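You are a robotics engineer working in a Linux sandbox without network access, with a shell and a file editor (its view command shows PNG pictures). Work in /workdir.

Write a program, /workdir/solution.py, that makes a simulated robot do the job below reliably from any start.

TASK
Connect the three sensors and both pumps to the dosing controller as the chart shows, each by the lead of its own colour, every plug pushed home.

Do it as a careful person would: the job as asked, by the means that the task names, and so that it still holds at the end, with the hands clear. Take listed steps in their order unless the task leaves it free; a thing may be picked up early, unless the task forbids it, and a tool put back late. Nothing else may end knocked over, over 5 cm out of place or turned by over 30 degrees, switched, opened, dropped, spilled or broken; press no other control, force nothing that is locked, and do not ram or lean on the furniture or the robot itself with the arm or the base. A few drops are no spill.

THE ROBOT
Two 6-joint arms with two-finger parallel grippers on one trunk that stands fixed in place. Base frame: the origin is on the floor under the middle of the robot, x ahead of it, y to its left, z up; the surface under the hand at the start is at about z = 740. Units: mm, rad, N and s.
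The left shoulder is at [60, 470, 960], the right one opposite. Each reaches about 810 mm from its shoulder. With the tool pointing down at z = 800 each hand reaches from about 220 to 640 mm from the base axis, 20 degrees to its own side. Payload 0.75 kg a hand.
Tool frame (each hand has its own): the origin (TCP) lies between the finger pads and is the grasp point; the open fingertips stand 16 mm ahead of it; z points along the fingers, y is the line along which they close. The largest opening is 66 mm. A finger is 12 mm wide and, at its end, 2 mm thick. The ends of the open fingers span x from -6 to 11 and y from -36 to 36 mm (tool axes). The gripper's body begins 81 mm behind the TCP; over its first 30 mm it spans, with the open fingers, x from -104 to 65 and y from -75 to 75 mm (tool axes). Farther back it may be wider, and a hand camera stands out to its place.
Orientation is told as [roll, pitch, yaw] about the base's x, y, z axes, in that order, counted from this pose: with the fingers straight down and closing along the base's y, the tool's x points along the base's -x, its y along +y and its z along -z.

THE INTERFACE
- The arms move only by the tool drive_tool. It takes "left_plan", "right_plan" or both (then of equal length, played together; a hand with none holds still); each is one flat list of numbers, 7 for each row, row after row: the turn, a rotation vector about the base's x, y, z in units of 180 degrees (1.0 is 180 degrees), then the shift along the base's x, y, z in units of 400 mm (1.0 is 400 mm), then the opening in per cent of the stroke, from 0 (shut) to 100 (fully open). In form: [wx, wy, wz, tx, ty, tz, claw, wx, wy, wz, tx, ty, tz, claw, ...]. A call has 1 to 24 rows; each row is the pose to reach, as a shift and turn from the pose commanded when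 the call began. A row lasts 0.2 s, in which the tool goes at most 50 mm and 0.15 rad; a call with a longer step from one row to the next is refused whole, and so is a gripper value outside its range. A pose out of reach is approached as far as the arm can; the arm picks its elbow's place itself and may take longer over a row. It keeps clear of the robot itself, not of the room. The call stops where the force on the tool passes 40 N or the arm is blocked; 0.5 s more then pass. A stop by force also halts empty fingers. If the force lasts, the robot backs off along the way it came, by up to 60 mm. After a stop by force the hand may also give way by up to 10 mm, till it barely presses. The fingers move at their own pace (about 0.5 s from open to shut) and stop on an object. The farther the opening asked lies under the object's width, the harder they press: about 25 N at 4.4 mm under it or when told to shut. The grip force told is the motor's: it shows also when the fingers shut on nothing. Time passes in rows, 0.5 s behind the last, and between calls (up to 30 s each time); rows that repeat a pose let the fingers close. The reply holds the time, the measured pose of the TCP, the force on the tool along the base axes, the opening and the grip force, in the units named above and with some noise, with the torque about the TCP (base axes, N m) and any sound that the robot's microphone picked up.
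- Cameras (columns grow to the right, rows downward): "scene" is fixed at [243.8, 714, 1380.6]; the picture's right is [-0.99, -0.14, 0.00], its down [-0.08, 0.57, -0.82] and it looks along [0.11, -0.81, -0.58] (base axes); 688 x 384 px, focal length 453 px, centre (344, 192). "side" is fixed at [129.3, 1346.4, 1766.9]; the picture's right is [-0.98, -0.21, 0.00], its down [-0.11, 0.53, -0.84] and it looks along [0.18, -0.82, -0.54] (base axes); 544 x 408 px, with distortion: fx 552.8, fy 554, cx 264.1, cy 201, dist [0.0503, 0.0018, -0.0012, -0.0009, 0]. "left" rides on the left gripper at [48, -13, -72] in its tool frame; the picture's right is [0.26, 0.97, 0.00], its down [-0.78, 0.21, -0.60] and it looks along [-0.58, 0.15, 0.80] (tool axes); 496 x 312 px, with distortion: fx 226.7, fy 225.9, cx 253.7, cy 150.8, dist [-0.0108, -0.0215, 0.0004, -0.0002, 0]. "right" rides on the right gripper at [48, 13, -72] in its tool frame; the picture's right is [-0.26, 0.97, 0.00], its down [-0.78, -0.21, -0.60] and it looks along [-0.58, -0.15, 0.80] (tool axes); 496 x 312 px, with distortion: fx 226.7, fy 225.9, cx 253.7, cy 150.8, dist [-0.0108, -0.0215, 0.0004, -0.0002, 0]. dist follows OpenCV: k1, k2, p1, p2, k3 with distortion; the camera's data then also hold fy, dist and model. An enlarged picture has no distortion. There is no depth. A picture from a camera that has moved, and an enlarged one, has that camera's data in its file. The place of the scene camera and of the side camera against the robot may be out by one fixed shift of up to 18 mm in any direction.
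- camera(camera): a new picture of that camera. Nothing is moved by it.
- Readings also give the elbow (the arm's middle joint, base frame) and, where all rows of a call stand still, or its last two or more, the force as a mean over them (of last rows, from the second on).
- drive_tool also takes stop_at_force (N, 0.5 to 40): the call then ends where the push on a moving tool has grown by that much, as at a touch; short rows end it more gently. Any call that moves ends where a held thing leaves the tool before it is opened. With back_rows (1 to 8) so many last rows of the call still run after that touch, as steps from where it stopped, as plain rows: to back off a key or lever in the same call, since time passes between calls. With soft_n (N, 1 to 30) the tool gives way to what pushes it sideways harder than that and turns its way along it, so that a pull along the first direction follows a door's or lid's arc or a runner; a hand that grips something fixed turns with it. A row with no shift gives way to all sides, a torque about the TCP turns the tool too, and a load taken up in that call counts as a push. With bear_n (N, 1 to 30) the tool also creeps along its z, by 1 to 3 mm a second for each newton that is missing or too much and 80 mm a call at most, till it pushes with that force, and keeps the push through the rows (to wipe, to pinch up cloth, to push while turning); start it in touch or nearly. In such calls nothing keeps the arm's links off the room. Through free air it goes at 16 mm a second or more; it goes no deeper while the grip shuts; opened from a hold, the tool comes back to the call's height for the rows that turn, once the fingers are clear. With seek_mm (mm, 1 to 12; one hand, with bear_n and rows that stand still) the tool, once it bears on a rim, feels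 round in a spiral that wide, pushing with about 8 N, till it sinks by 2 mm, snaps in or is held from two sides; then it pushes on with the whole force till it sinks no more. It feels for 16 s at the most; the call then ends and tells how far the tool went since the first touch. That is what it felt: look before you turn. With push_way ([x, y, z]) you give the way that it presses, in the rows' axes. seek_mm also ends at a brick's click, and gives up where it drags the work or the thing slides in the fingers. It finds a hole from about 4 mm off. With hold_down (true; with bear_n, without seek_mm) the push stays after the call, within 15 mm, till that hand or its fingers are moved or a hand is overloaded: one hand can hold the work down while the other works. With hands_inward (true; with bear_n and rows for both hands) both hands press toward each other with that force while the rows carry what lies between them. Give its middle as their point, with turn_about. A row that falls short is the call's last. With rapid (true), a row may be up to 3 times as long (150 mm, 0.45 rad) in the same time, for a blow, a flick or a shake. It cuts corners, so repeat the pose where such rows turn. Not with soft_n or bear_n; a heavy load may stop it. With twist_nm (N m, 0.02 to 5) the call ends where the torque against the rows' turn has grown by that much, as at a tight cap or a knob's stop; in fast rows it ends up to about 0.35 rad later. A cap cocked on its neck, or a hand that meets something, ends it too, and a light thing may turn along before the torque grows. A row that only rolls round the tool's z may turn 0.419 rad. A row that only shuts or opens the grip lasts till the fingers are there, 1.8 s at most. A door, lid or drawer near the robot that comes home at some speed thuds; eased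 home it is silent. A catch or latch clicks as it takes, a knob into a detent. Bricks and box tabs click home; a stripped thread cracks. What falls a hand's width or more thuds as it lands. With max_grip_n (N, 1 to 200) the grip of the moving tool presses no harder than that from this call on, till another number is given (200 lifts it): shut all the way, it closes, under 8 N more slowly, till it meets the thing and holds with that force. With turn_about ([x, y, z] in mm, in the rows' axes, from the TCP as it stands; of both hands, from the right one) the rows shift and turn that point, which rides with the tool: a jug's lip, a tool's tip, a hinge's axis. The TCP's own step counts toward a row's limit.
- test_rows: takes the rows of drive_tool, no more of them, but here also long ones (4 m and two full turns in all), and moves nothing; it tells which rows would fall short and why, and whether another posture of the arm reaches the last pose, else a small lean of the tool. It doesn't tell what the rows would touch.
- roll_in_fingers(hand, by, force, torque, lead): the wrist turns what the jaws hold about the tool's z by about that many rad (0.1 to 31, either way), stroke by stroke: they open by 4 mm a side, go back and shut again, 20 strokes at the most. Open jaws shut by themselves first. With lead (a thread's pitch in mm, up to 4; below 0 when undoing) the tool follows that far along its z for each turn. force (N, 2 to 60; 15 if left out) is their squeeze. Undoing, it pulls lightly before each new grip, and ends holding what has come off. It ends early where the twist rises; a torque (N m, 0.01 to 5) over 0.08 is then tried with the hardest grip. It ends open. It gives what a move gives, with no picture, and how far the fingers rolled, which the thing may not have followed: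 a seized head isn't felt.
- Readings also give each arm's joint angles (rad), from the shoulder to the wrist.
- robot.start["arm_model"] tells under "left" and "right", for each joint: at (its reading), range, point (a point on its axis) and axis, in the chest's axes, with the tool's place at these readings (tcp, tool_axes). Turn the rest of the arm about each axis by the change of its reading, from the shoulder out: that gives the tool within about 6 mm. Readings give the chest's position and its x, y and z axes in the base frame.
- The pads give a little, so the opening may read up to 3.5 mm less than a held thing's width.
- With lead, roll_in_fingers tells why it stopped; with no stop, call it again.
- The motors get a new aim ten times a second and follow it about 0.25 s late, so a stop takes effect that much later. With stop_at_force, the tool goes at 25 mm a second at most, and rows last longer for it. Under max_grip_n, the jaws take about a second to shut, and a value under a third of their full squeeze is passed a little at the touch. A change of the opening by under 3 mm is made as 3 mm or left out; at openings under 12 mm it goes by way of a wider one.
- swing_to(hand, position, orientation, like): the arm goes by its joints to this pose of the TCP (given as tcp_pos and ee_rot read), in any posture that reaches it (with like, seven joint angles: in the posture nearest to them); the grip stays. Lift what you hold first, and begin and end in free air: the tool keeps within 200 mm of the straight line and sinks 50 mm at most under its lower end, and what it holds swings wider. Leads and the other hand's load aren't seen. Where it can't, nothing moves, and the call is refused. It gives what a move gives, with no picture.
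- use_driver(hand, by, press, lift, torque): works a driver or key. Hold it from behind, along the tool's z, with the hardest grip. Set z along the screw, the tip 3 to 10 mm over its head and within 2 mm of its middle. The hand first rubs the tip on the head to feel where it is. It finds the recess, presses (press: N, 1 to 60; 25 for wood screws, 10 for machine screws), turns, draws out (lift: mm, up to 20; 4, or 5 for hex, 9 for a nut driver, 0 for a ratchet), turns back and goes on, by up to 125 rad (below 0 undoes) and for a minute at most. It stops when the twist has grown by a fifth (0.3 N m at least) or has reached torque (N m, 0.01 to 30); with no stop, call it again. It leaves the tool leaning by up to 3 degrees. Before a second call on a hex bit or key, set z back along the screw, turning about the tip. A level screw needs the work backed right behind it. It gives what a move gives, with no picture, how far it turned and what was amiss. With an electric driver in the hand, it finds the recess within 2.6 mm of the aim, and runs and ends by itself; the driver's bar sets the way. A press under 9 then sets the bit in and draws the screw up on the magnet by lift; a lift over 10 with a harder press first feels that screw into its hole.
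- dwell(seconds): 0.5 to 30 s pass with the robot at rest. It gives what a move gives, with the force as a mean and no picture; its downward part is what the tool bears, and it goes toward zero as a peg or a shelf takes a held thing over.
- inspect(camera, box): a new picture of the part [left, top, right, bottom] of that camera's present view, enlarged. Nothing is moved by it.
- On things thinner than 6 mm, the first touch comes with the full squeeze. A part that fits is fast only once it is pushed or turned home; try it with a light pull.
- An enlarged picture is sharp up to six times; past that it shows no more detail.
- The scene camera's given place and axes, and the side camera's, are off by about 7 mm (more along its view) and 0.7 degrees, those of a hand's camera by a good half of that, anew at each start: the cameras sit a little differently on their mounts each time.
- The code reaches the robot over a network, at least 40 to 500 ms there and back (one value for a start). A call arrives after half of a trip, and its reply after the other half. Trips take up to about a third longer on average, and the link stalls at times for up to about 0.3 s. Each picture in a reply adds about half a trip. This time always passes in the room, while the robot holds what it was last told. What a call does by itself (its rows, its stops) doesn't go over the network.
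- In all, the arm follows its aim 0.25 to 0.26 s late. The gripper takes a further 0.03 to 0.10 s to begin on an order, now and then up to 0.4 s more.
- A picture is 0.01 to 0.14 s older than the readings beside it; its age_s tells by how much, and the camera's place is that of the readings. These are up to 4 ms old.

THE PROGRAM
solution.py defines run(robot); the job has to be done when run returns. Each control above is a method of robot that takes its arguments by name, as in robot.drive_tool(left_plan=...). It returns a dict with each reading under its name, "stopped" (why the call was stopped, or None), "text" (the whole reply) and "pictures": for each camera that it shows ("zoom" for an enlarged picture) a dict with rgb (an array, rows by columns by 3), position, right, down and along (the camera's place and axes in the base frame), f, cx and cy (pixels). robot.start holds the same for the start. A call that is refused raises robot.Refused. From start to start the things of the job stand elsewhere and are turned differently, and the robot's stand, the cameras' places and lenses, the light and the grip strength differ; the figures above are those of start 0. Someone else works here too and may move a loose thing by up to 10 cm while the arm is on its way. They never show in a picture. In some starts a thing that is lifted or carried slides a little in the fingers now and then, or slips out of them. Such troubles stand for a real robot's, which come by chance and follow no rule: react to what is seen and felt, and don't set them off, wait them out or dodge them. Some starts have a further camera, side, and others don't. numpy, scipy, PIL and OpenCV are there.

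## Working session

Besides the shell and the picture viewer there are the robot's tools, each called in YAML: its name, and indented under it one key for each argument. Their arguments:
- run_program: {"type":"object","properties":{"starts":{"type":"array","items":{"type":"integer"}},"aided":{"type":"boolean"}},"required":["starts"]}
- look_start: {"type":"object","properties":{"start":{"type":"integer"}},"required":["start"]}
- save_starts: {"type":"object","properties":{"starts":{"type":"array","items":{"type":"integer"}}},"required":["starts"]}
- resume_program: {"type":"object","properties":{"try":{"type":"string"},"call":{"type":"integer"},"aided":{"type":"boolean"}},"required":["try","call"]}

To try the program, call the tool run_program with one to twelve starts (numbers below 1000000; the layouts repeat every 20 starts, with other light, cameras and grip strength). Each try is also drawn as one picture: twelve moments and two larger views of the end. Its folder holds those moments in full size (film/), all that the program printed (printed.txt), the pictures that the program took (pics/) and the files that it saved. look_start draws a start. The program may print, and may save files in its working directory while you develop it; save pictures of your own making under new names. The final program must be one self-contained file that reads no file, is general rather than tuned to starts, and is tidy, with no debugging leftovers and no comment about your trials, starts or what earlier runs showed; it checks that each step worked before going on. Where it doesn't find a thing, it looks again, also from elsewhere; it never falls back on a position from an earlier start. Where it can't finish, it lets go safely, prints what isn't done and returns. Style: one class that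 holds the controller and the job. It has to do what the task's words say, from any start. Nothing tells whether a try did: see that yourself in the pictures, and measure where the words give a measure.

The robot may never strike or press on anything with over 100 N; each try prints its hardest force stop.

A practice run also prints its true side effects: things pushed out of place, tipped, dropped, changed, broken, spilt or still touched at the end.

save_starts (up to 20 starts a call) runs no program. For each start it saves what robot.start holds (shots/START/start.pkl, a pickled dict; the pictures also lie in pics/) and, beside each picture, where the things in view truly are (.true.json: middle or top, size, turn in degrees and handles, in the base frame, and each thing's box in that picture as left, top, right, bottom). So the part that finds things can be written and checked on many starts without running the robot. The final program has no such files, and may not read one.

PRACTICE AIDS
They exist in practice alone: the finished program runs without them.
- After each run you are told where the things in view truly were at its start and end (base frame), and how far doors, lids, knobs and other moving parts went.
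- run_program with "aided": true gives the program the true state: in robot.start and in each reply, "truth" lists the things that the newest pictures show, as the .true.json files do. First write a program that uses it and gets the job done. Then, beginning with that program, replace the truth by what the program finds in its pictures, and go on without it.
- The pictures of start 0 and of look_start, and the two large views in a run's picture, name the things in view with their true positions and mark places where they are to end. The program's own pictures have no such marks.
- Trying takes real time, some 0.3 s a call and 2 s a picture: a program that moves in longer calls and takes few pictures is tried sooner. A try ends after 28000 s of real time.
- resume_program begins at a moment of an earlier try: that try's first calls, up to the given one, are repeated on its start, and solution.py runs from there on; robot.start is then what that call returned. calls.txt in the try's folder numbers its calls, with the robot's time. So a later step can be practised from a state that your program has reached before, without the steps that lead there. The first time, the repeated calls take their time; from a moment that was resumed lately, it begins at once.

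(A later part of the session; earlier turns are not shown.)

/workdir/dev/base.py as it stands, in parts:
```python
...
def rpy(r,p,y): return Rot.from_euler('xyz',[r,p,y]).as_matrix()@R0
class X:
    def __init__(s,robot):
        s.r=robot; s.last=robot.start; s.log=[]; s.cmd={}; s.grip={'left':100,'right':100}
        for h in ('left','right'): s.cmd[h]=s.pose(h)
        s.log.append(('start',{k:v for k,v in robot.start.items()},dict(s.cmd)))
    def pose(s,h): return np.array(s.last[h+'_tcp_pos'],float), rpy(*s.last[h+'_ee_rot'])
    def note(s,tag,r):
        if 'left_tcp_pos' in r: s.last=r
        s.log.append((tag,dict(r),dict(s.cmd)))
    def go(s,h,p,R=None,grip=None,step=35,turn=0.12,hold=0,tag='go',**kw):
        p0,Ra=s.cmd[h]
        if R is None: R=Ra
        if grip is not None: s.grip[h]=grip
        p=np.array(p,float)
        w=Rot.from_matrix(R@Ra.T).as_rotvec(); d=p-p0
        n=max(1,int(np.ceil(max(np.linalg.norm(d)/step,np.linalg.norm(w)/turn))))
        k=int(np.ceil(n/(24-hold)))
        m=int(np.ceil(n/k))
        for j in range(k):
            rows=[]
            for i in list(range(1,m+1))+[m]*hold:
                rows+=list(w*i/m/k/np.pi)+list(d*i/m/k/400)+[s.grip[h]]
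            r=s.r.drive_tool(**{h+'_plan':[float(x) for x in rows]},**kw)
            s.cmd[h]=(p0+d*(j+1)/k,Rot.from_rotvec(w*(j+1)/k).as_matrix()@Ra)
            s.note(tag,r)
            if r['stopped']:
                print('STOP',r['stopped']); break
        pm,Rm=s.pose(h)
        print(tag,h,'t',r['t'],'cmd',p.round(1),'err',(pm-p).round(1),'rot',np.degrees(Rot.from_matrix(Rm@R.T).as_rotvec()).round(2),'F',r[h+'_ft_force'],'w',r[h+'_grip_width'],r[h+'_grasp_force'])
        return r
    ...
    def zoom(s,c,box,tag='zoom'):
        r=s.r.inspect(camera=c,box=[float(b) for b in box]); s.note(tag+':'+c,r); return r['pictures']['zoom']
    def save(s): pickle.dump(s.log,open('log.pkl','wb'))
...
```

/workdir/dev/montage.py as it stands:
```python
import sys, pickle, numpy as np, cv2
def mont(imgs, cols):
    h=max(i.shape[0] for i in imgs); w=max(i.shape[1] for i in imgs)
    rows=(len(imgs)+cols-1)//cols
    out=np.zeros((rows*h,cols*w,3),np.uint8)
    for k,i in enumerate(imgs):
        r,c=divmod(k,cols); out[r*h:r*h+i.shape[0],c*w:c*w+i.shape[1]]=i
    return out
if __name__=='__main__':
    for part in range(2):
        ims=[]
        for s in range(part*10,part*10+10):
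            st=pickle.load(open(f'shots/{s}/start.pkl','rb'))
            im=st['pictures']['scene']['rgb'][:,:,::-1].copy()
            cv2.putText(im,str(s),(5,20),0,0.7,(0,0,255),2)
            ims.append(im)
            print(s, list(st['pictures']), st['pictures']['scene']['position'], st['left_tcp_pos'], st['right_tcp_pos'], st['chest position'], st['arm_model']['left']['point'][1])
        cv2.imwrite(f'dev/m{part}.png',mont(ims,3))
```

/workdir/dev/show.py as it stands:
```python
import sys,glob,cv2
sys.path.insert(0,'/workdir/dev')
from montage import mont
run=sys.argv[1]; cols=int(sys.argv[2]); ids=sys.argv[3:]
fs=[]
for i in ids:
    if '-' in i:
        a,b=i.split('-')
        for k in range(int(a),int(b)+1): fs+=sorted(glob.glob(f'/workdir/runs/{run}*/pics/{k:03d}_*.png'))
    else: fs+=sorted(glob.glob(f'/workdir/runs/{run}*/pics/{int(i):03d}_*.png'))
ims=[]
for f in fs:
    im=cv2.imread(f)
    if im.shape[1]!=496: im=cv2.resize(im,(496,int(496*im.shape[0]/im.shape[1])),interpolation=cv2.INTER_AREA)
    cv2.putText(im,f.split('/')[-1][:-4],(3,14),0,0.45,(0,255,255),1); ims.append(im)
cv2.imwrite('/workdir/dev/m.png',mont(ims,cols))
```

run_program:
  starts: [0]
  aided: true

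```text
start 0: the program ran to its end; ended at 32 s after 26 calls; force stops 0; side effects: dc green lead a is still touched; picture: runs/004_start0/film.png
truly, at the start (base frame, mm): blue lead middle [322.0, 122.0, 744.0]; blue plug middle [255.0, -3.0, 747.0], turned 136.0 degrees; blue plug middle [294.0, -11.0, 747.0], turned -164.0 degrees; yellow lead middle [344.0, 140.0, 745.0]; yellow plug middle [347.0, 0.0, 747.0], turned -61.0 degrees; yellow plug middle [385.0, 7.0, 747.0], turned -67.0 degrees; green lead middle [400.0, 178.0, 745.0]; green plug middle [438.0, 44.0, 747.0], turned 14.0 degrees; green plug middle [477.0, 61.0, 747.0], turned 26.0 degrees; purple lead middle [377.0, -227.0, 743.0]; purple plug middle [314.0, -103.0, 747.0], turned 117.0 degrees; purple plug middle [353.0, -94.0, 747.0], turned -50.0 degrees; red lead middle [438.0, -288.0, 744.0]; red plug middle [439.0, -151.0, 747.0], turned -129.0 degrees; red plug middle [478.0, -157.0, 747.0], turned 177.0 degrees
truly, at the end (base frame, mm): blue lead middle [323.0, 122.0, 745.0]; blue plug middle [255.0, -3.0, 747.0], turned 150.0 degrees; blue plug middle [294.0, -11.0, 747.0], turned 176.0 degrees; yellow lead middle [345.0, 140.0, 747.0]; yellow plug middle [347.0, 0.0, 747.0], turned -65.0 degrees; yellow plug middle [385.0, 7.0, 747.0], turned -81.0 degrees; green lead middle [400.0, 179.0, 754.0]; green plug middle [431.0, 46.0, 791.0], turned -4.0 degrees; green plug middle [477.0, 61.0, 747.0], turned 25.0 degrees; purple lead middle [377.0, -227.0, 743.0]; purple plug middle [314.0, -103.0, 747.0], turned 117.0 degrees; purple plug middle [353.0, -94.0, 747.0], turned -50.0 degrees; red lead middle [438.0, -288.0, 744.0]; red plug middle [439.0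, -151.0, 747.0], turned -129.0 degrees; red plug middle [478.0, -157.0, 747.0], turned 177.0 degrees; lead chart middle [777.0, -103.0, 873.0], turned -99.0 degrees
, [0.0, 1.0, 0.0], [0.0, 0.0, 1.0]]
[{'name': 'blue lead', 'centre': [323.0, 122.0, 745.0], 'corners': [[263.0, 20.0, 747.0], [300.0, 12.0, 747.0], [376.0, 205.0, 756.0], [349.0, 219.0, 747.0]], 'top_z': 757.0}, {'name': 'blue plug', 'centre': [255.0, -3.0, 747.0], 'size': [14.0, 14.0, 52.0], 'yaw': 150.0, 'tilt': 90, 'foot_top_z': [740.0, 754.0]}, {'name': 'blue plug', 'centre': [294.0, -11.0, 747.0], 'size': [14.0, 14.0, 52.0], 'yaw': 177.0, 'tilt': 90, 'foot_top_z': [740.0, 754.0]}, {'name': 'yellow lead', 'centre': [345.0, 140.0, 747.0], 'corners': [[315.0, 234.0, 743.0], [343.0, 24.0, 747.0], [382.0, 31.0, 747.0], [344.0, 239.0, 742.0]], 'top_z': 754.0}, {'name': 'yellow plug', 'centre': [347.0, 0.0, 747.0], 'size': [14.0, 14.0, 52.0], 'yaw': -68.0, 'tilt': 90, 'foot_top_z': [740.0, 754.0]}, {'name': 'yellow plug', 'centre': [385.0, 7.0, 747.0], 'size': [14.0, 14.0, 52.0], 'yaw': -61.0, 'tilt': 90, 'foot_top_z': [740.0, 754.0]}, {'name': 'green lead', 'centre': [400.0, 179.0, 753.0], 'corners': [[345.0, 264.0, 751.0], [421.0, 69.0, 789.0], [466.0, 83.0, 747.0], [375.0, 277.0, 743.0]], 'top_z': 789.0}, {'name': 'green plug', 'centre': [430.0, 47.0, 789.0], 'size': [14.0, 14.0, 52.0], 'yaw': -5.0, 'tilt': 89, 'foot_top_z': [781.0, 797.0]}, {'name': 'green plug', 'centre': [477.0, 61.0, 747.0], 'size': [14.0, 14.0, 52.0], 'yaw': 26.0, 'tilt': 90, 'foot_top_z': [740.0, 754.0]}, {'name': 'purple lead', 'centre': [377.0, -227.0, 743.0], 'corners': [[321.0, -124.0, 747.0], [396.0, -328.0, 742.0], [425.0, -314.0, 742.0], [360.0, -115.0, 747.0]], 'top_z': 747.0}, {'name': 'purple plug', 'centre': [314.0, -103.0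, 747.0], 'size': [14.0, 14.0, 48.0], 'yaw': 117.0, 'tilt': 90, 'foot_top_z': [740.0, 754.0]}, {'name': 'purple plug', 'centre': [353.0, -94.0, 747.0], 'size': [14.0, 14.0, 48.0], 'yaw': -50.0, 'tilt': 90, 'foot_top_z': [740.0, 754.0]}, {'name': 'red lead', 'centre': [438.0, -288.0, 744.0], 'corners': [[406.0, -380.0, 743.0], [438.0, -388.0, 742.0], [475.0, -178.0, 747.0], [435.0, -172.0, 747.0]], 'top_z': 747.0}, {'name': 'red plug', 'centre': [439.0, -151.0, 747.0], 'size': [14.0, 14.0, 48.0], 'yaw': -129.0, 'tilt': 90, 'foot_top_z': [740.0, 754.0]}, {'name': 'red plug', 'centre': [478.0, -157.0, 747.0], 'size': [14.0, 14.0, 48.0], 'yaw': 177.0, 'tilt': 90, 'foot_top_z': [740.0, 754.0]}, {'name': 'lead chart', 'centre': [777.0, -103.0, 873.0], 'size': [420.0, 193.0, 265.0], 'yaw': -99.0, 'tilt': 0, 'foot_top_z': [740.0, 1005.0]}]
wall 49.7844340801239
```

```bash
cd /workdir; grep -v '^right\|^chest\|^\[\|elbow' runs/004_start0/printed.txt | cut -c1-170;  python3 dev/show.py 004 4 1-90
```

```text
go right t 3.4 cmd [ 330. -150.  900.] err [-1.   0.8  8.7] rot [0.22 0.38 0.94] F [0.7, 1.0, 4.0] w 66.1 0.1
go left t 6.6 cmd [438.  44. 817.] err [-7.5  3.2  0.5] rot [ 0.25  1.48 -0.18] F [-10.1, 9.4, 3.4] w 36.1 0.0
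servo left t 7.8 cmd [444.8  41.1 816.6] err [-6.6  1.5 -0.4] rot [-0.17  1.01 -0.07] F [-11.9, 10.9, 1.2] w 36.1 0.0
servo left t 9.0 cmd [444.7  42.4 817.4] err [-5.2  1.5 -1.4] rot [-0.12  1.04 -0.19] F [-7.7, 5.9, 0.6] w 36.1 0.0
servo left t 10.2 cmd [443.3  42.5 818.3] err [-3.8  1.4 -2.3] rot [-0.12  1.04 -0.19] F [3.7, -2.9, 0.5] w 36.1 0.1
go left t 13.0 cmd [438.  44. 777.] err [-2.1  3.6  5.4] rot [-0.38  0.76 -0.01] F [3.1, -2.8, 3.8] w 36.1 0.1
servo left t 14.2 cmd [439.9  40.8 772.1] err [-5.3  7.4 -0.2] rot [ 0.11  1.37 -0.04] F [-10.2, 10.1, 3.8] w 36.1 0.2
servo left t 15.4 cmd [443.   37.  776.7] err [-3.8  6.1 -1.4] rot [-0.13  0.92 -0.14] F [-10.0, 11.7, 3.5] w 36.1 0.0
servo left t 16.6 cmd [441.9  37.8 778.3] err [-2.7  5.3 -3. ] rot [-0.07  1.06 -0.19] F [-8.0, 8.2, 2.1] w 36.1 0.0
STOP stopped in row 8 (left hand): the force on the tool changed by as much as was asked; the commanded pose now lies on the row's line, as far along as the tool got
go left t 22.0 cmd [441.9  37.8 743.3] err [-2.8  4.1 16.7] rot [-0.32  1.07  0.05] F [0.4, -0.4, 0.1] w 36.1 0.5
t: 22.0
left_tcp_pos: [439.1, 41.9, 760.0]
left_ee_rot: [-0.021, -0.398, -1.17]
left_ft_force: [0.4, -0.4, 0.1]
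left_torque: [-0.2, -0.27, 0.04]
left_grip_width: 36.1
left_grasp_force: 0.5
left_joint angles: [0.789, 0.815, 0.0, 1.391, 0.297, 0.592, -0.604]
left joints allow a turn about the tool's z of: [2.443, -3.665]
stopped in row 8 (left hand): the force on the tool changed by as much as was asked; the commanded pose now lies on the row's line, as far along as the tool got
go left t 25.6 cmd [441.9  37.8 743.3] err [-4.1  4.3 16.7] rot [-0.22  1.28 -0.3 ] F [-0.5, -1.5, 0.0] w 12.9 24.4
t: 25.6
left_tcp_pos: [437.8, 42.1, 760.0]
left_ee_rot: [-0.024, -0.395, -1.175]
left_ft_force: [-0.5, -1.5, 0.0]
left_mean force: [0.31, -0.72, -0.15]
left_torque: [-0.15, -0.27, 0.07]
left_grip_width: 12.9
left_grasp_force: 24.4
left_joint angles: [0.789, 0.815, 0.0, 1.391, 0.302, 0.599, -0.613]
left joints allow a turn about the tool's z of: [2.443, -3.665]
go left t 28.5 cmd [441.9  37.8 803.3] err [-7.5  7.2 -2.2] rot [ 1.14  2.78 -0.5 ] F [-2.4, 1.9, -7.5] w 12.9 25.3
t: 28.5
left_tcp_pos: [434.4, 45.0, 801.1]
left_ee_rot: [-0.04, -0.363, -1.173]
left_ft_force: [-2.4, 1.9, -7.5]
left_torque: [-0.2, -0.16, 0.01]
left_grip_width: 12.9
left_grasp_force: 25.3
left_joint angles: [0.789, 0.737, 0.0, 1.377, 0.258, 0.723, -0.562]
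left joints allow a turn about the tool's z of: [2.443, -3.491]
wall 49.7844340801239
```

View /workdir/dev/m.png

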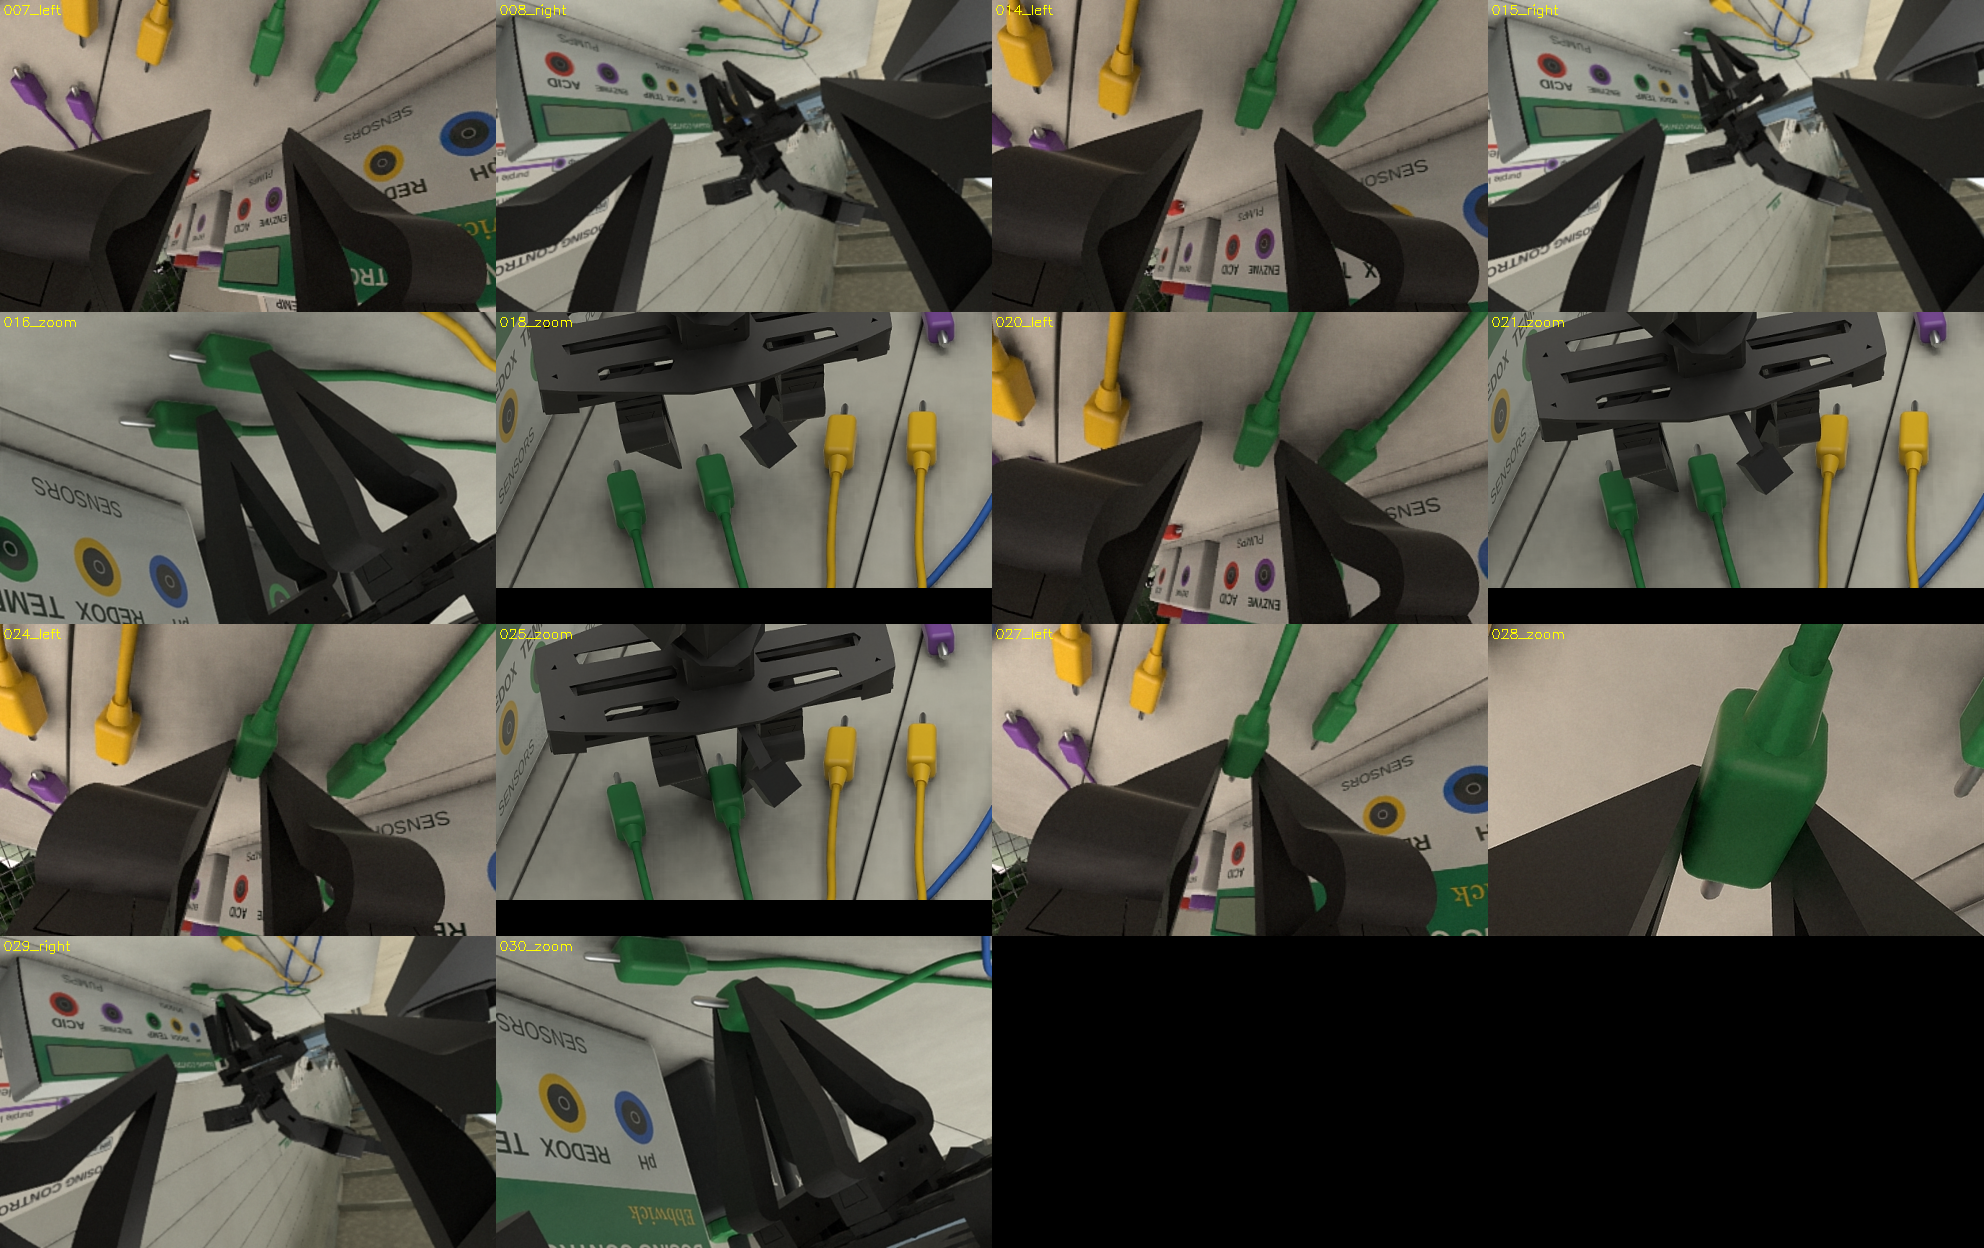

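```bash
cd /workdir; python3 - <<'EOF'
import sys; sys.path.insert(0,'dev')
from base import *
from montage import mont
import json,cv2,collections
np.set_printoptions(suppress=True,precision=2,linewidth=200)
res=collections.defaultdict(list); ims=[]
for s in range(20):
    st=pickle.load(open(f'shots/{s}/start.pkl','rb'))
    for c in ('left','right'):
        p=st['pictures'][c]; im=p['rgb'].astype(float)
        if c=='left': ims.append(p['rgb'][:,:,::-1])
        px=im.reshape(-1,3); v=px.max(1); sat=(v-px.min(1))/(v+1)
        w=np.median(px[(v>np.percentile(v,55))&(sat<0.3)],0)
        n=im/w
        for t in json.load(open(f'shots/{s}/pics/000_{c}.true.json'))['things']:
            if 'plug' in t['name']:
                l,tp,r,b=t['box']
                if l<0 or tp<0 or r>495 or b>311: continue
                q=n[tp:b+1,l:r+1].reshape(-1,3); ch=q.max(1)-q.min(1)
                if ch.max()<0.15: continue
                m=np.median(q[ch>0.7*ch.max()],0)
                hue=np.degrees(np.arctan2(np.sqrt(3)*(m[1]-m[2]),2*m[0]-m[1]-m[2]))%360
                res[t['name']].append([hue,(m.max()-m.min())/m.max(),m.max()])
        print(s,c,w,round(p['f'],1),p['rgb'].shape,end=' | ' if c=='left' else '\n')
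for k,v in res.items():
    v=np.array(v); print(k,len(v),np.percentile(v,[2,10,50,90,98],axis=0).T.round(2).tolist())
cv2.imwrite('dev/m.png',mont(ims,4))
EOF
```

```text
0 left [168. 154. 138.] 226.7 (312, 496, 3) | Traceback (most recent call last):
  File "<stdin>", line 17, in <module>
KeyError: 'box'
```

View /workdir/dev/m.png

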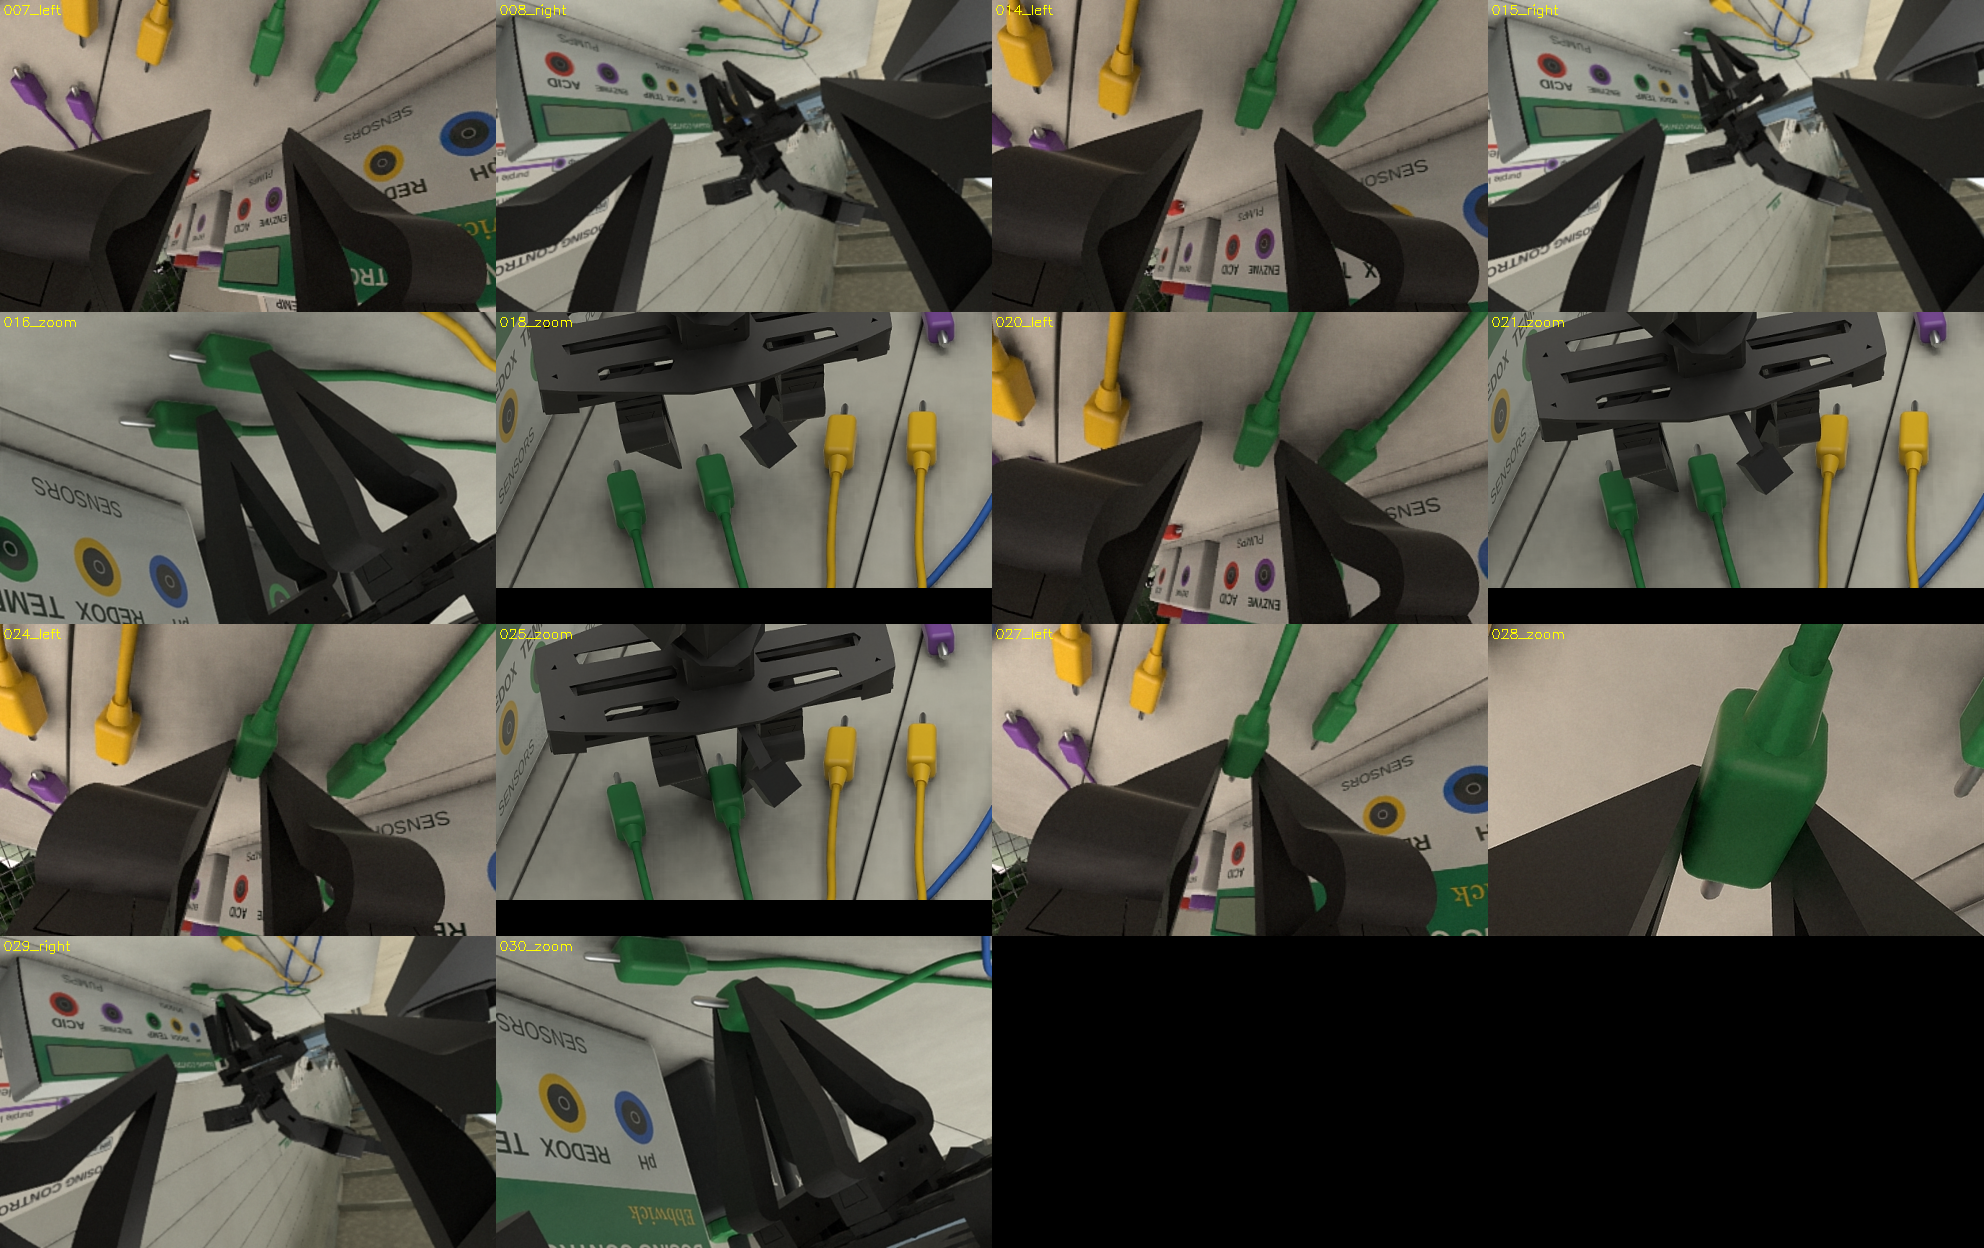

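```bash
cd /workdir; python3 - <<'EOF'
import sys; sys.path.insert(0,'dev')
from base import *
from montage import mont
import json,cv2,collections
np.set_printoptions(suppress=True,precision=2,linewidth=200)
res=collections.defaultdict(list); ims=[]
for s in range(20):
    st=pickle.load(open(f'shots/{s}/start.pkl','rb'))
    for c in ('left','right'):
        p=st['pictures'][c]; im=p['rgb'].astype(float)
        if c=='left': ims.append(cv2.resize(p['rgb'][:,:,::-1],(372,234),interpolation=cv2.INTER_AREA))
        px=im.reshape(-1,3); v=px.max(1); sat=(v-px.min(1))/(v+1)
        w=np.median(px[(v>np.percentile(v,55))&(sat<0.3)],0)
        n=im/w
        for t in json.load(open(f'shots/{s}/pics/000_{c}.true.json'))['things']:
            if 'plug' in t['name'] and 'box' in t:
                l,tp,r,b=t['box']
                if l<0 or tp<0 or r>495 or b>311: continue
                q=n[tp:b+1,l:r+1].reshape(-1,3); ch=q.max(1)-q.min(1)
                if ch.max()<0.15: continue
                m=np.median(q[ch>0.7*ch.max()],0)
                hue=np.degrees(np.arctan2(np.sqrt(3)*(m[1]-m[2]),2*m[0]-m[1]-m[2]))%360
                res[t['name']].append([hue,(m.max()-m.min())/m.max(),m.max()])
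        print(s,c,w,round(p['f'],1),p['rgb'].shape[:2],end=' | ' if c=='left' else '\n')
for k,v in res.items():
    v=np.array(v); print(k,len(v),np.percentile(v,[2,10,50,90,98],axis=0).T.round(2).tolist())
cv2.imwrite('dev/m.png',mont(ims,5))
EOF
```

```text
0 left [168. 154. 138.] 226.7 (312, 496) | 0 right [173. 170. 157.] 226.7 (312, 496)
1 left [180. 182. 167.] 226.7 (312, 496) | 1 right [193. 192. 174.] 226.7 (312, 496)
2 left [196. 193. 172.] 226.7 (312, 496) | 2 right [196. 205. 190.] 226.7 (312, 496)
3 left [174. 159. 139.] 226.7 (312, 496) | 3 right [153. 149. 136.] 226.7 (312, 496)
4 left [188. 187. 172.] 226.7 (312, 496) | 4 right [157. 162. 153.] 226.7 (312, 496)
5 left [215. 219. 197.] 226.7 (312, 496) | 5 right [171. 168. 149.] 226.7 (312, 496)
6 left [142. 145. 134.] 226.7 (312, 496) | 6 right [145. 144. 128.] 226.7 (312, 496)
7 left [206. 201. 182.] 226.7 (312, 496) | 7 right [193. 187. 166.] 226.7 (312, 496)
8 left [177. 160. 136.] 226.7 (312, 496) | 8 right [193. 193. 174.] 226.7 (312, 496)
9 left [163. 166. 150.] 226.7 (312, 496) | 9 right [166. 155. 134.] 226.7 (312, 496)
10 left [148. 149. 142.] 226.7 (312, 496) | 10 right [152. 150. 142.] 226.7 (312, 496)
11 left [179. 164. 146.] 226.7 (312, 496) | 11 right [166. 163. 148.] 226.7 (312, 496)
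12 left [189. 180. 162.] 226.7 (312, 496) | 12 right [171. 166. 150.] 226.7 (312, 496)
13 left [181. 171. 151.] 226.7 (312, 496) | 13 right [160. 155. 139.] 226.7 (312, 496)
14 left [144. 151. 144.] 226.7 (312, 496) | 14 right [168. 167. 160.] 226.7 (312, 496)
15 left [199. 181. 155.] 226.7 (312, 496) | 15 right [181. 169. 146.] 226.7 (312, 496)
16 left [174. 172. 155.] 226.7 (312, 496) | 16 right [146. 132. 114.] 226.7 (312, 496)
17 left [208. 205. 183.] 226.7 (312, 496) | 17 right [176. 182. 173.] 226.7 (312, 496)
18 left [176. 176. 162.] 226.7 (312, 496) | 18 right [152. 155. 144.] 226.7 (312, 496)
19 left [177. 182. 188.] 226.7 (312, 496) | 19 right [165. 173. 165.] 226.7 (312, 496)
yellow plug 48 [[45.35, 45.61, 46.26, 47.4, 48.29], [0.67, 0.68, 0.71, 0.74, 0.77], [1.11, 1.16, 1.21, 1.27, 1.32]]
green plug 60 [[137.23, 137.85, 138.99, 139.98, 140.96], [0.5, 0.53, 0.55, 0.58, 0.59], [0.72, 0.74, 0.78, 0.83, 0.83]]
red plug 70 [[1.88, 2.15, 2.66, 3.11, 3.3], [0.62, 0.64, 0.67, 0.7, 0.7], [0.92, 0.95, 1.01, 1.06, 1.09]]
blue plug 13 [[220.04, 221.03, 222.88, 223.35, 223.42], [0.58, 0.58, 0.62, 0.67, 0.7], [1.04, 1.04, 1.09, 1.16, 1.2]]
purple plug 36 [[268.05, 268.43, 269.25, 270.22, 271.33], [0.44, 0.45, 0.48, 0.5, 0.51], [0.81, 0.86, 0.94, 1.01, 1.03]]
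```

View /workdir/dev/m.png

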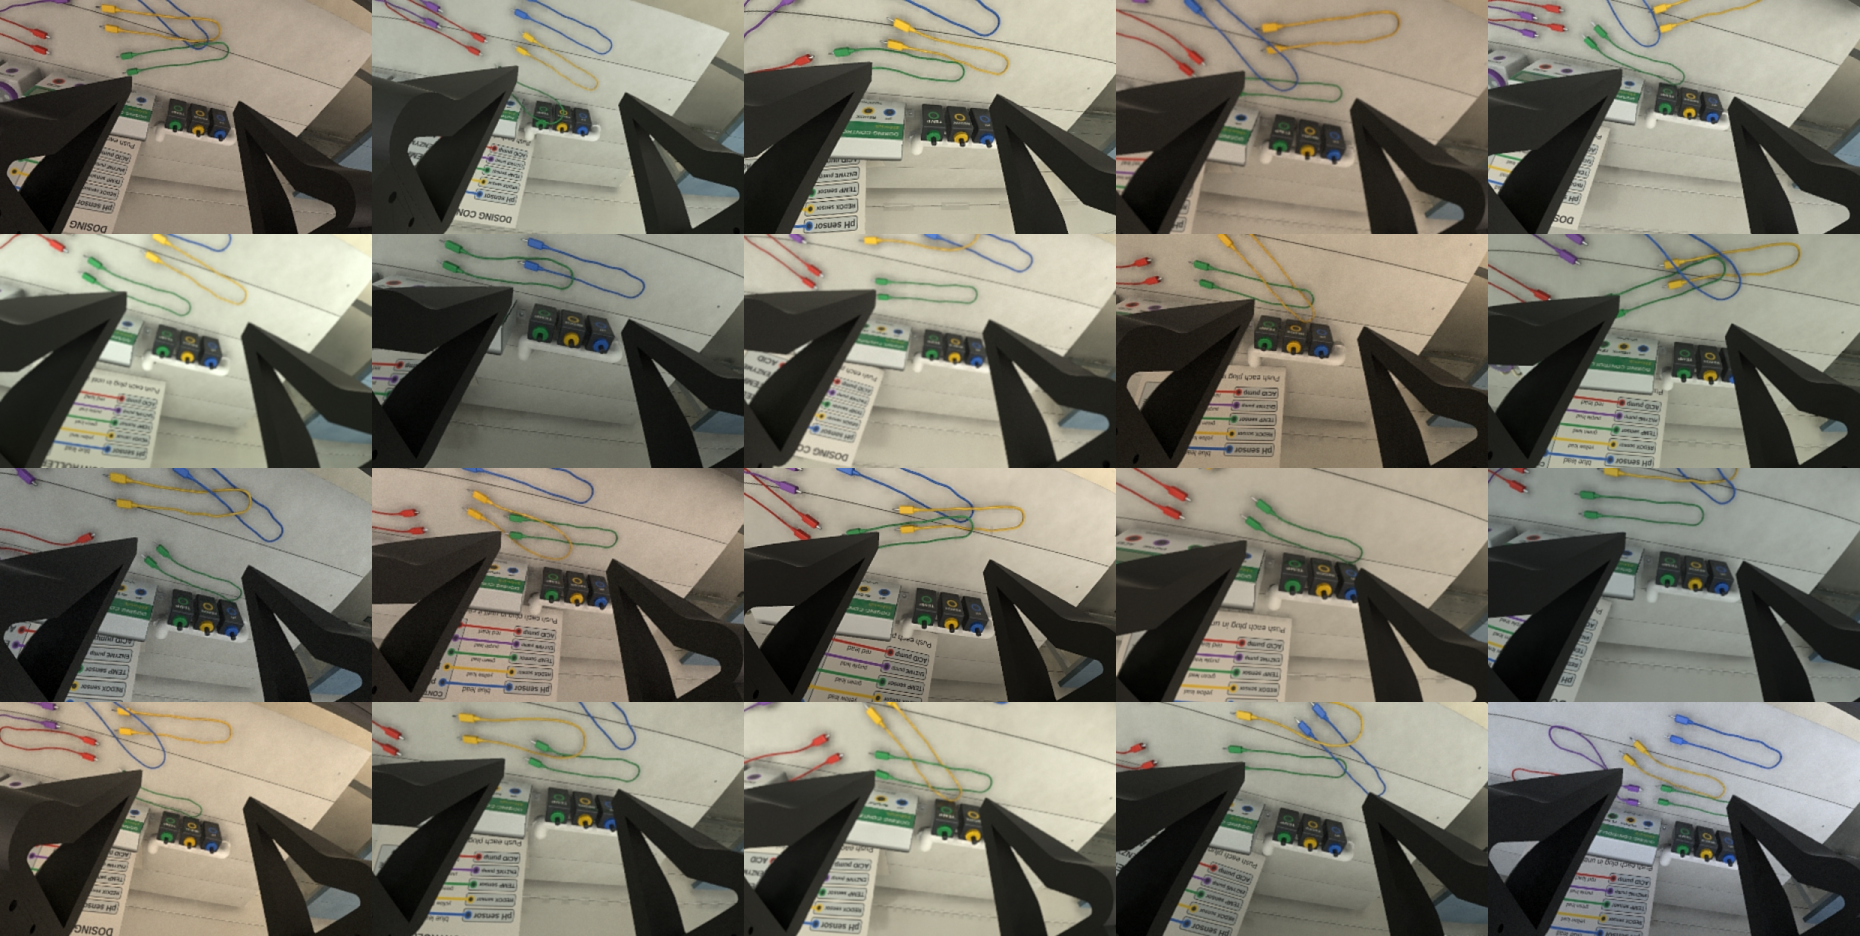

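```bash
cd /workdir; sed -i 's/^        print(tag,h/        if not s.quiet: print(tag,h/; s/^class X:/class X:\n    quiet=False/' dev/base.py; cat > dev/e3.py <<'EOF'
def run(robot):
    x=X(robot); t0=time.time(); x.quiet=True
    for h,o,sg in (('left','right',1),('right','left',-1)):
        x.go(o,[300,-330*sg,1020],rpy(0,0,0))
        for k,(p,r) in enumerate([((300,250,1000),(0,0,0)),((300,50,1000),(0,0,0)),((370,230,870),(0,-0.5,0)),((370,30,870),(0,-0.5,0)),
                ((370,100,880),(0,-0.3,-0.6)),((370,120,830),(0,-0.6,0.4)),((380,60,830),(0.5,-0.5,0)),((380,60,830),(-0.5,-0.5,0)),((340,150,850),(0,-0.4,-1.3)),((370,30,850),(0,-0.4,-1.0))]):
            x.go(h,[p[0],p[1]*sg,p[2]],rpy(r[0]*sg,r[1],r[2]*sg),hold=2)
            x.zoom(h,[0,0,496,312],tag=f'full{k}')
            x.zoom(h,[110,0,386,174],tag=f'mid{k}')
        x.go(h,[330,150*sg,900],rpy(0,0,0))
        for g in (100,60,30,0):
            x.go(h,x.cmd[h][0],grip=g,hold=3)
            x.zoom(h,[138,60,358,198] if g==100 else [168,70,328,170],tag=f'fing{g}')
        x.go(h,[300,330*sg,1020],rpy(0,0,0),grip=100)
    x.save(); print('wall',time.time()-t0)
EOF
cat dev/base.py dev/e3.py > solution.py
```

```text
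(no output)
```

run_program:
  starts: [0,1,6,11,13]
  aided: true

```text
start 0: the program ran to its end; ended at 118 s after 82 calls; force stops 0; side effects: none; picture: runs/005_start0/film.png
truly, at the start (base frame, mm): blue lead middle [322.0, 122.0, 744.0]; blue plug middle [255.0, -3.0, 747.0], turned 136.0 degrees; blue plug middle [294.0, -11.0, 747.0], turned -164.0 degrees; yellow lead middle [344.0, 140.0, 745.0]; yellow plug middle [347.0, 0.0, 747.0], turned -61.0 degrees; yellow plug middle [385.0, 7.0, 747.0], turned -67.0 degrees; green lead middle [400.0, 178.0, 745.0]; green plug middle [438.0, 44.0, 747.0], turned 14.0 degrees; green plug middle [477.0, 61.0, 747.0], turned 26.0 degrees; purple lead middle [377.0, -227.0, 743.0]; purple plug middle [314.0, -103.0, 747.0], turned 117.0 degrees; purple plug middle [353.0, -94.0, 747.0], turned -50.0 degrees; red lead middle [438.0, -288.0, 744.0]; red plug middle [439.0, -151.0, 747.0], turned -129.0 degrees; red plug middle [478.0, -157.0, 747.0], turned 177.0 degrees
truly, at the end (base frame, mm): blue lead middle [322.0, 122.0, 744.0]; blue plug middle [255.0, -3.0, 747.0], turned 136.0 degrees; blue plug middle [294.0, -11.0, 747.0], turned -164.0 degrees; yellow lead middle [344.0, 140.0, 745.0]; yellow plug middle [347.0, 0.0, 747.0], turned -61.0 degrees; yellow plug middle [385.0, 7.0, 747.0], turned -67.0 degrees; green lead middle [400.0, 178.0, 745.0]; green plug middle [438.0, 44.0, 747.0], turned 14.0 degrees; green plug middle [477.0, 61.0, 747.0], turned 26.0 degrees; purple lead middle [377.0, -227.0, 743.0]; purple plug middle [314.0, -103.0, 747.0], turned 117.0 degrees; purple plug middle [353.0, -94.0, 747.0], turned -50.0 degrees; red lead middle [438.0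, -288.0, 744.0]; red plug middle [439.0, -151.0, 747.0], turned -129.0 degrees; red plug middle [478.0, -157.0, 747.0], turned 177.0 degrees
wall 167.54144144058228

start 1: the program ran to its end; ended at 72 s after 82 calls; force stops 0; side effects: none; picture: runs/005_start1/film.png
truly, at the start (base frame, mm): blue lead middle [354.0, 343.0, 743.0]; blue plug middle [305.0, 212.0, 747.0], turned -129.0 degrees; blue plug middle [344.0, 204.0, 747.0], turned -100.0 degrees; yellow lead middle [459.0, 349.0, 743.0]; yellow plug middle [392.0, 227.0, 747.0], turned -96.0 degrees; yellow plug middle [429.0, 213.0, 747.0], turned -82.0 degrees; green lead middle [561.0, 267.0, 779.0]; green plug middle [499.0, 163.0, 747.0], turned 172.0 degrees; green plug middle [532.0, 140.0, 747.0], turned 122.0 degrees; purple lead middle [350.0, -136.0, 744.0]; purple plug middle [368.0, -1.0, 747.0], turned 17.0 degrees; purple plug middle [407.0, -10.0, 747.0], turned -120.0 degrees; red lead middle [396.0, -31.0, 743.0]; red plug middle [420.0, 105.0, 747.0], turned 69.0 degrees; red plug middle [457.0, 90.0, 747.0], turned -105.0 degrees
truly, at the end (base frame, mm): blue lead middle [354.0, 343.0, 743.0]; blue plug middle [305.0, 212.0, 747.0], turned -129.0 degrees; blue plug middle [344.0, 204.0, 747.0], turned -100.0 degrees; yellow lead middle [459.0, 349.0, 743.0]; yellow plug middle [392.0, 227.0, 747.0], turned -96.0 degrees; yellow plug middle [429.0, 213.0, 747.0], turned -82.0 degrees; green lead middle [561.0, 267.0, 779.0]; green plug middle [499.0, 163.0, 747.0], turned 172.0 degrees; green plug middle [532.0, 140.0, 747.0], turned 122.0 degrees; purple lead middle [350.0, -136.0, 744.0]; purple plug middle [368.0, -1.0, 747.0], turned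 17.0 degrees; purple plug middle [407.0, -10.0, 747.0], turned -120.0 degrees; red lead middle [396.0, -31.0, 743.0]; red plug middle [420.0, 105.0, 747.0], turned 69.0 degrees; red plug middle [457.0, 90.0, 747.0], turned -105.0 degrees
wall 126.57351756095886

start 6: the program ran to its end; ended at 73 s after 82 calls; force stops 0; side effects: none; picture: runs/005_start6/film.png
truly, at the start (base frame, mm): blue lead middle [441.0, 344.0, 743.0]; blue plug middle [412.0, 207.0, 747.0], turned -120.0 degrees; blue plug middle [452.0, 205.0, 747.0], turned -82.0 degrees; yellow lead middle [289.0, 238.0, 743.0]; yellow plug middle [318.0, 101.0, 747.0], turned -55.0 degrees; yellow plug middle [356.0, 115.0, 747.0], turned -40.0 degrees; green lead middle [469.0, 188.0, 743.0]; green plug middle [450.0, 56.0, 747.0], turned -117.0 degrees; green plug middle [489.0, 47.0, 747.0], turned 23.0 degrees; purple lead middle [268.0, -187.0, 743.0]; purple plug middle [335.0, -69.0, 747.0], turned -123.0 degrees; purple plug middle [367.0, -91.0, 747.0], turned 52.0 degrees; red lead middle [313.0, -99.0, 744.0]; red plug middle [362.0, 25.0, 747.0], turned -86.0 degrees; red plug middle [401.0, 11.0, 747.0], turned 61.0 degrees
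truly, at the end (base frame, mm): blue lead middle [441.0, 344.0, 743.0]; blue plug middle [412.0, 207.0, 747.0], turned -120.0 degrees; blue plug middle [452.0, 205.0, 747.0], turned -82.0 degrees; yellow lead middle [289.0, 238.0, 743.0]; yellow plug middle [318.0, 101.0, 747.0], turned -55.0 degrees; yellow plug middle [356.0, 115.0, 747.0], turned -40.0 degrees; green lead middle [469.0, 188.0, 743.0]; green plug middle [450.0, 56.0, 747.0], turned -117.0 degrees; green plug middle [489.0, 47.0, 747.0], turned 23.0 degrees; purple lead middle [268.0, -187.0, 743.0]; purple plug middle [335.0, -69.0, 747.0], turned -123.0 degrees; purple plug middle [367.0, -91.0, 747.0], turned 52.0 degrees; red lead middle [313.0, -99.0, 744.0]; red plug middle [362.0, 25.0, 747.0], turned -86.0 degrees; red plug middle [401.0, 11.0, 747.0], turned 61.0 degrees
wall 127.69130992889404

start 11: the program ran to its end; ended at 77 s after 82 calls; force stops 0; side effects: none; picture: runs/005_start11/film.png
truly, at the start (base frame, mm): blue lead middle [277.0, 37.0, 743.0]; blue plug middle [247.0, -99.0, 747.0], turned -121.0 degrees; blue plug middle [287.0, -102.0, 747.0], turned -92.0 degrees; yellow lead middle [400.0, 38.0, 744.0]; yellow plug middle [337.0, -83.0, 747.0], turned 82.0 degrees; yellow plug middle [375.0, -96.0, 747.0], turned 44.0 degrees; green lead middle [377.0, 130.0, 743.0]; green plug middle [366.0, -9.0, 747.0], turned 95.0 degrees; green plug middle [406.0, -7.0, 747.0], turned -85.0 degrees; purple lead middle [290.0, -321.0, 743.0]; purple plug middle [249.0, -190.0, 747.0], turned -23.0 degrees; purple plug middle [288.0, -183.0, 747.0], turned -15.0 degrees; red lead middle [429.0, -363.0, 743.0]; red plug middle [400.0, -234.0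, 747.0], turned 114.0 degrees; red plug middle [439.0, -224.0, 747.0], turned 92.0 degrees
truly, at the end (base frame, mm): blue lead middle [277.0, 37.0, 743.0]; blue plug middle [247.0, -99.0, 747.0], turned -121.0 degrees; blue plug middle [287.0, -102.0, 747.0], turned -92.0 degrees; yellow lead middle [400.0, 38.0, 744.0]; yellow plug middle [337.0, -83.0, 747.0], turned 82.0 degrees; yellow plug middle [375.0, -96.0, 747.0], turned 44.0 degrees; green lead middle [377.0, 130.0, 743.0]; green plug middle [366.0, -9.0, 747.0], turned 95.0 degrees; green plug middle [406.0, -7.0, 747.0], turned -85.0 degrees; purple lead middle [290.0, -321.0, 743.0]; purple plug middle [249.0, -190.0, 747.0], turned -23.0 degrees; purple plug middle [288.0, -183.0, 747.0], turned -15.0 degrees; red lead middle [429.0, -363.0, 743.0]; red plug middle [400.0, -234.0, 747.0], turned 114.0 degrees; red plug middle [439.0, -224.0, 747.0], turned 92.0 degrees
wall 128.9092938899994

start 13: the program ran to its end; ended at 89 s after 82 calls; force stops 0; side effects: none; picture: runs/005_start13/film.png
truly, at the start (base frame, mm): blue lead middle [217.0, 21.0, 744.0]; blue plug middle [185.0, -118.0, 747.0], turned 48.0 degrees; blue plug middle [225.0, -114.0, 747.0], turned -49.0 degrees; yellow lead middle [249.0, 47.0, 743.0]; yellow plug middle [302.0, -79.0, 747.0], turned -56.0 degrees; yellow plug middle [338.0, -63.0, 747.0], turned 90.0 degrees; green lead middle [442.0, 146.0, 743.0]; green plug middle [390.0, 23.0, 747.0], turned -128.0 degrees; green plug middle [426.0, 5.0, 747.0], turned 83.0 degrees; purple lead middle [355.0, -374.0, 744.0]; purple plug middle [292.0, -253.0, 747.0], turned -69.0 degrees; purple plug middle [328.0, -238.0, 747.0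], turned 154.0 degrees; red lead middle [363.0, -259.0, 744.0]; red plug middle [398.0, -125.0, 747.0], turned -4.0 degrees; red plug middle [435.0, -142.0, 747.0], turned -108.0 degrees
truly, at the end (base frame, mm): blue lead middle [217.0, 21.0, 744.0]; blue plug middle [185.0, -118.0, 747.0], turned 48.0 degrees; blue plug middle [225.0, -114.0, 747.0], turned -49.0 degrees; yellow lead middle [249.0, 47.0, 743.0]; yellow plug middle [302.0, -79.0, 747.0], turned -56.0 degrees; yellow plug middle [338.0, -63.0, 747.0], turned 90.0 degrees; green lead middle [442.0, 146.0, 743.0]; green plug middle [390.0, 23.0, 747.0], turned -128.0 degrees; green plug middle [426.0, 5.0, 747.0], turned 83.0 degrees; purple lead middle [355.0, -374.0, 744.0]; purple plug middle [292.0, -253.0, 747.0], turned -69.0 degrees; purple plug middle [328.0, -238.0, 747.0], turned 154.0 degrees; red lead middle [363.0, -259.0, 744.0]; red plug middle [398.0, -125.0, 747.0], turned -4.0 degrees; red plug middle [435.0, -142.0, 747.0], turned -108.0 degrees
wall 147.3935968875885
```

```bash
ls /workdir/runs
```

```text
002_start0
003_start0
004_start0
005_start0
005_start1
005_start11
005_start13
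005_start6
```

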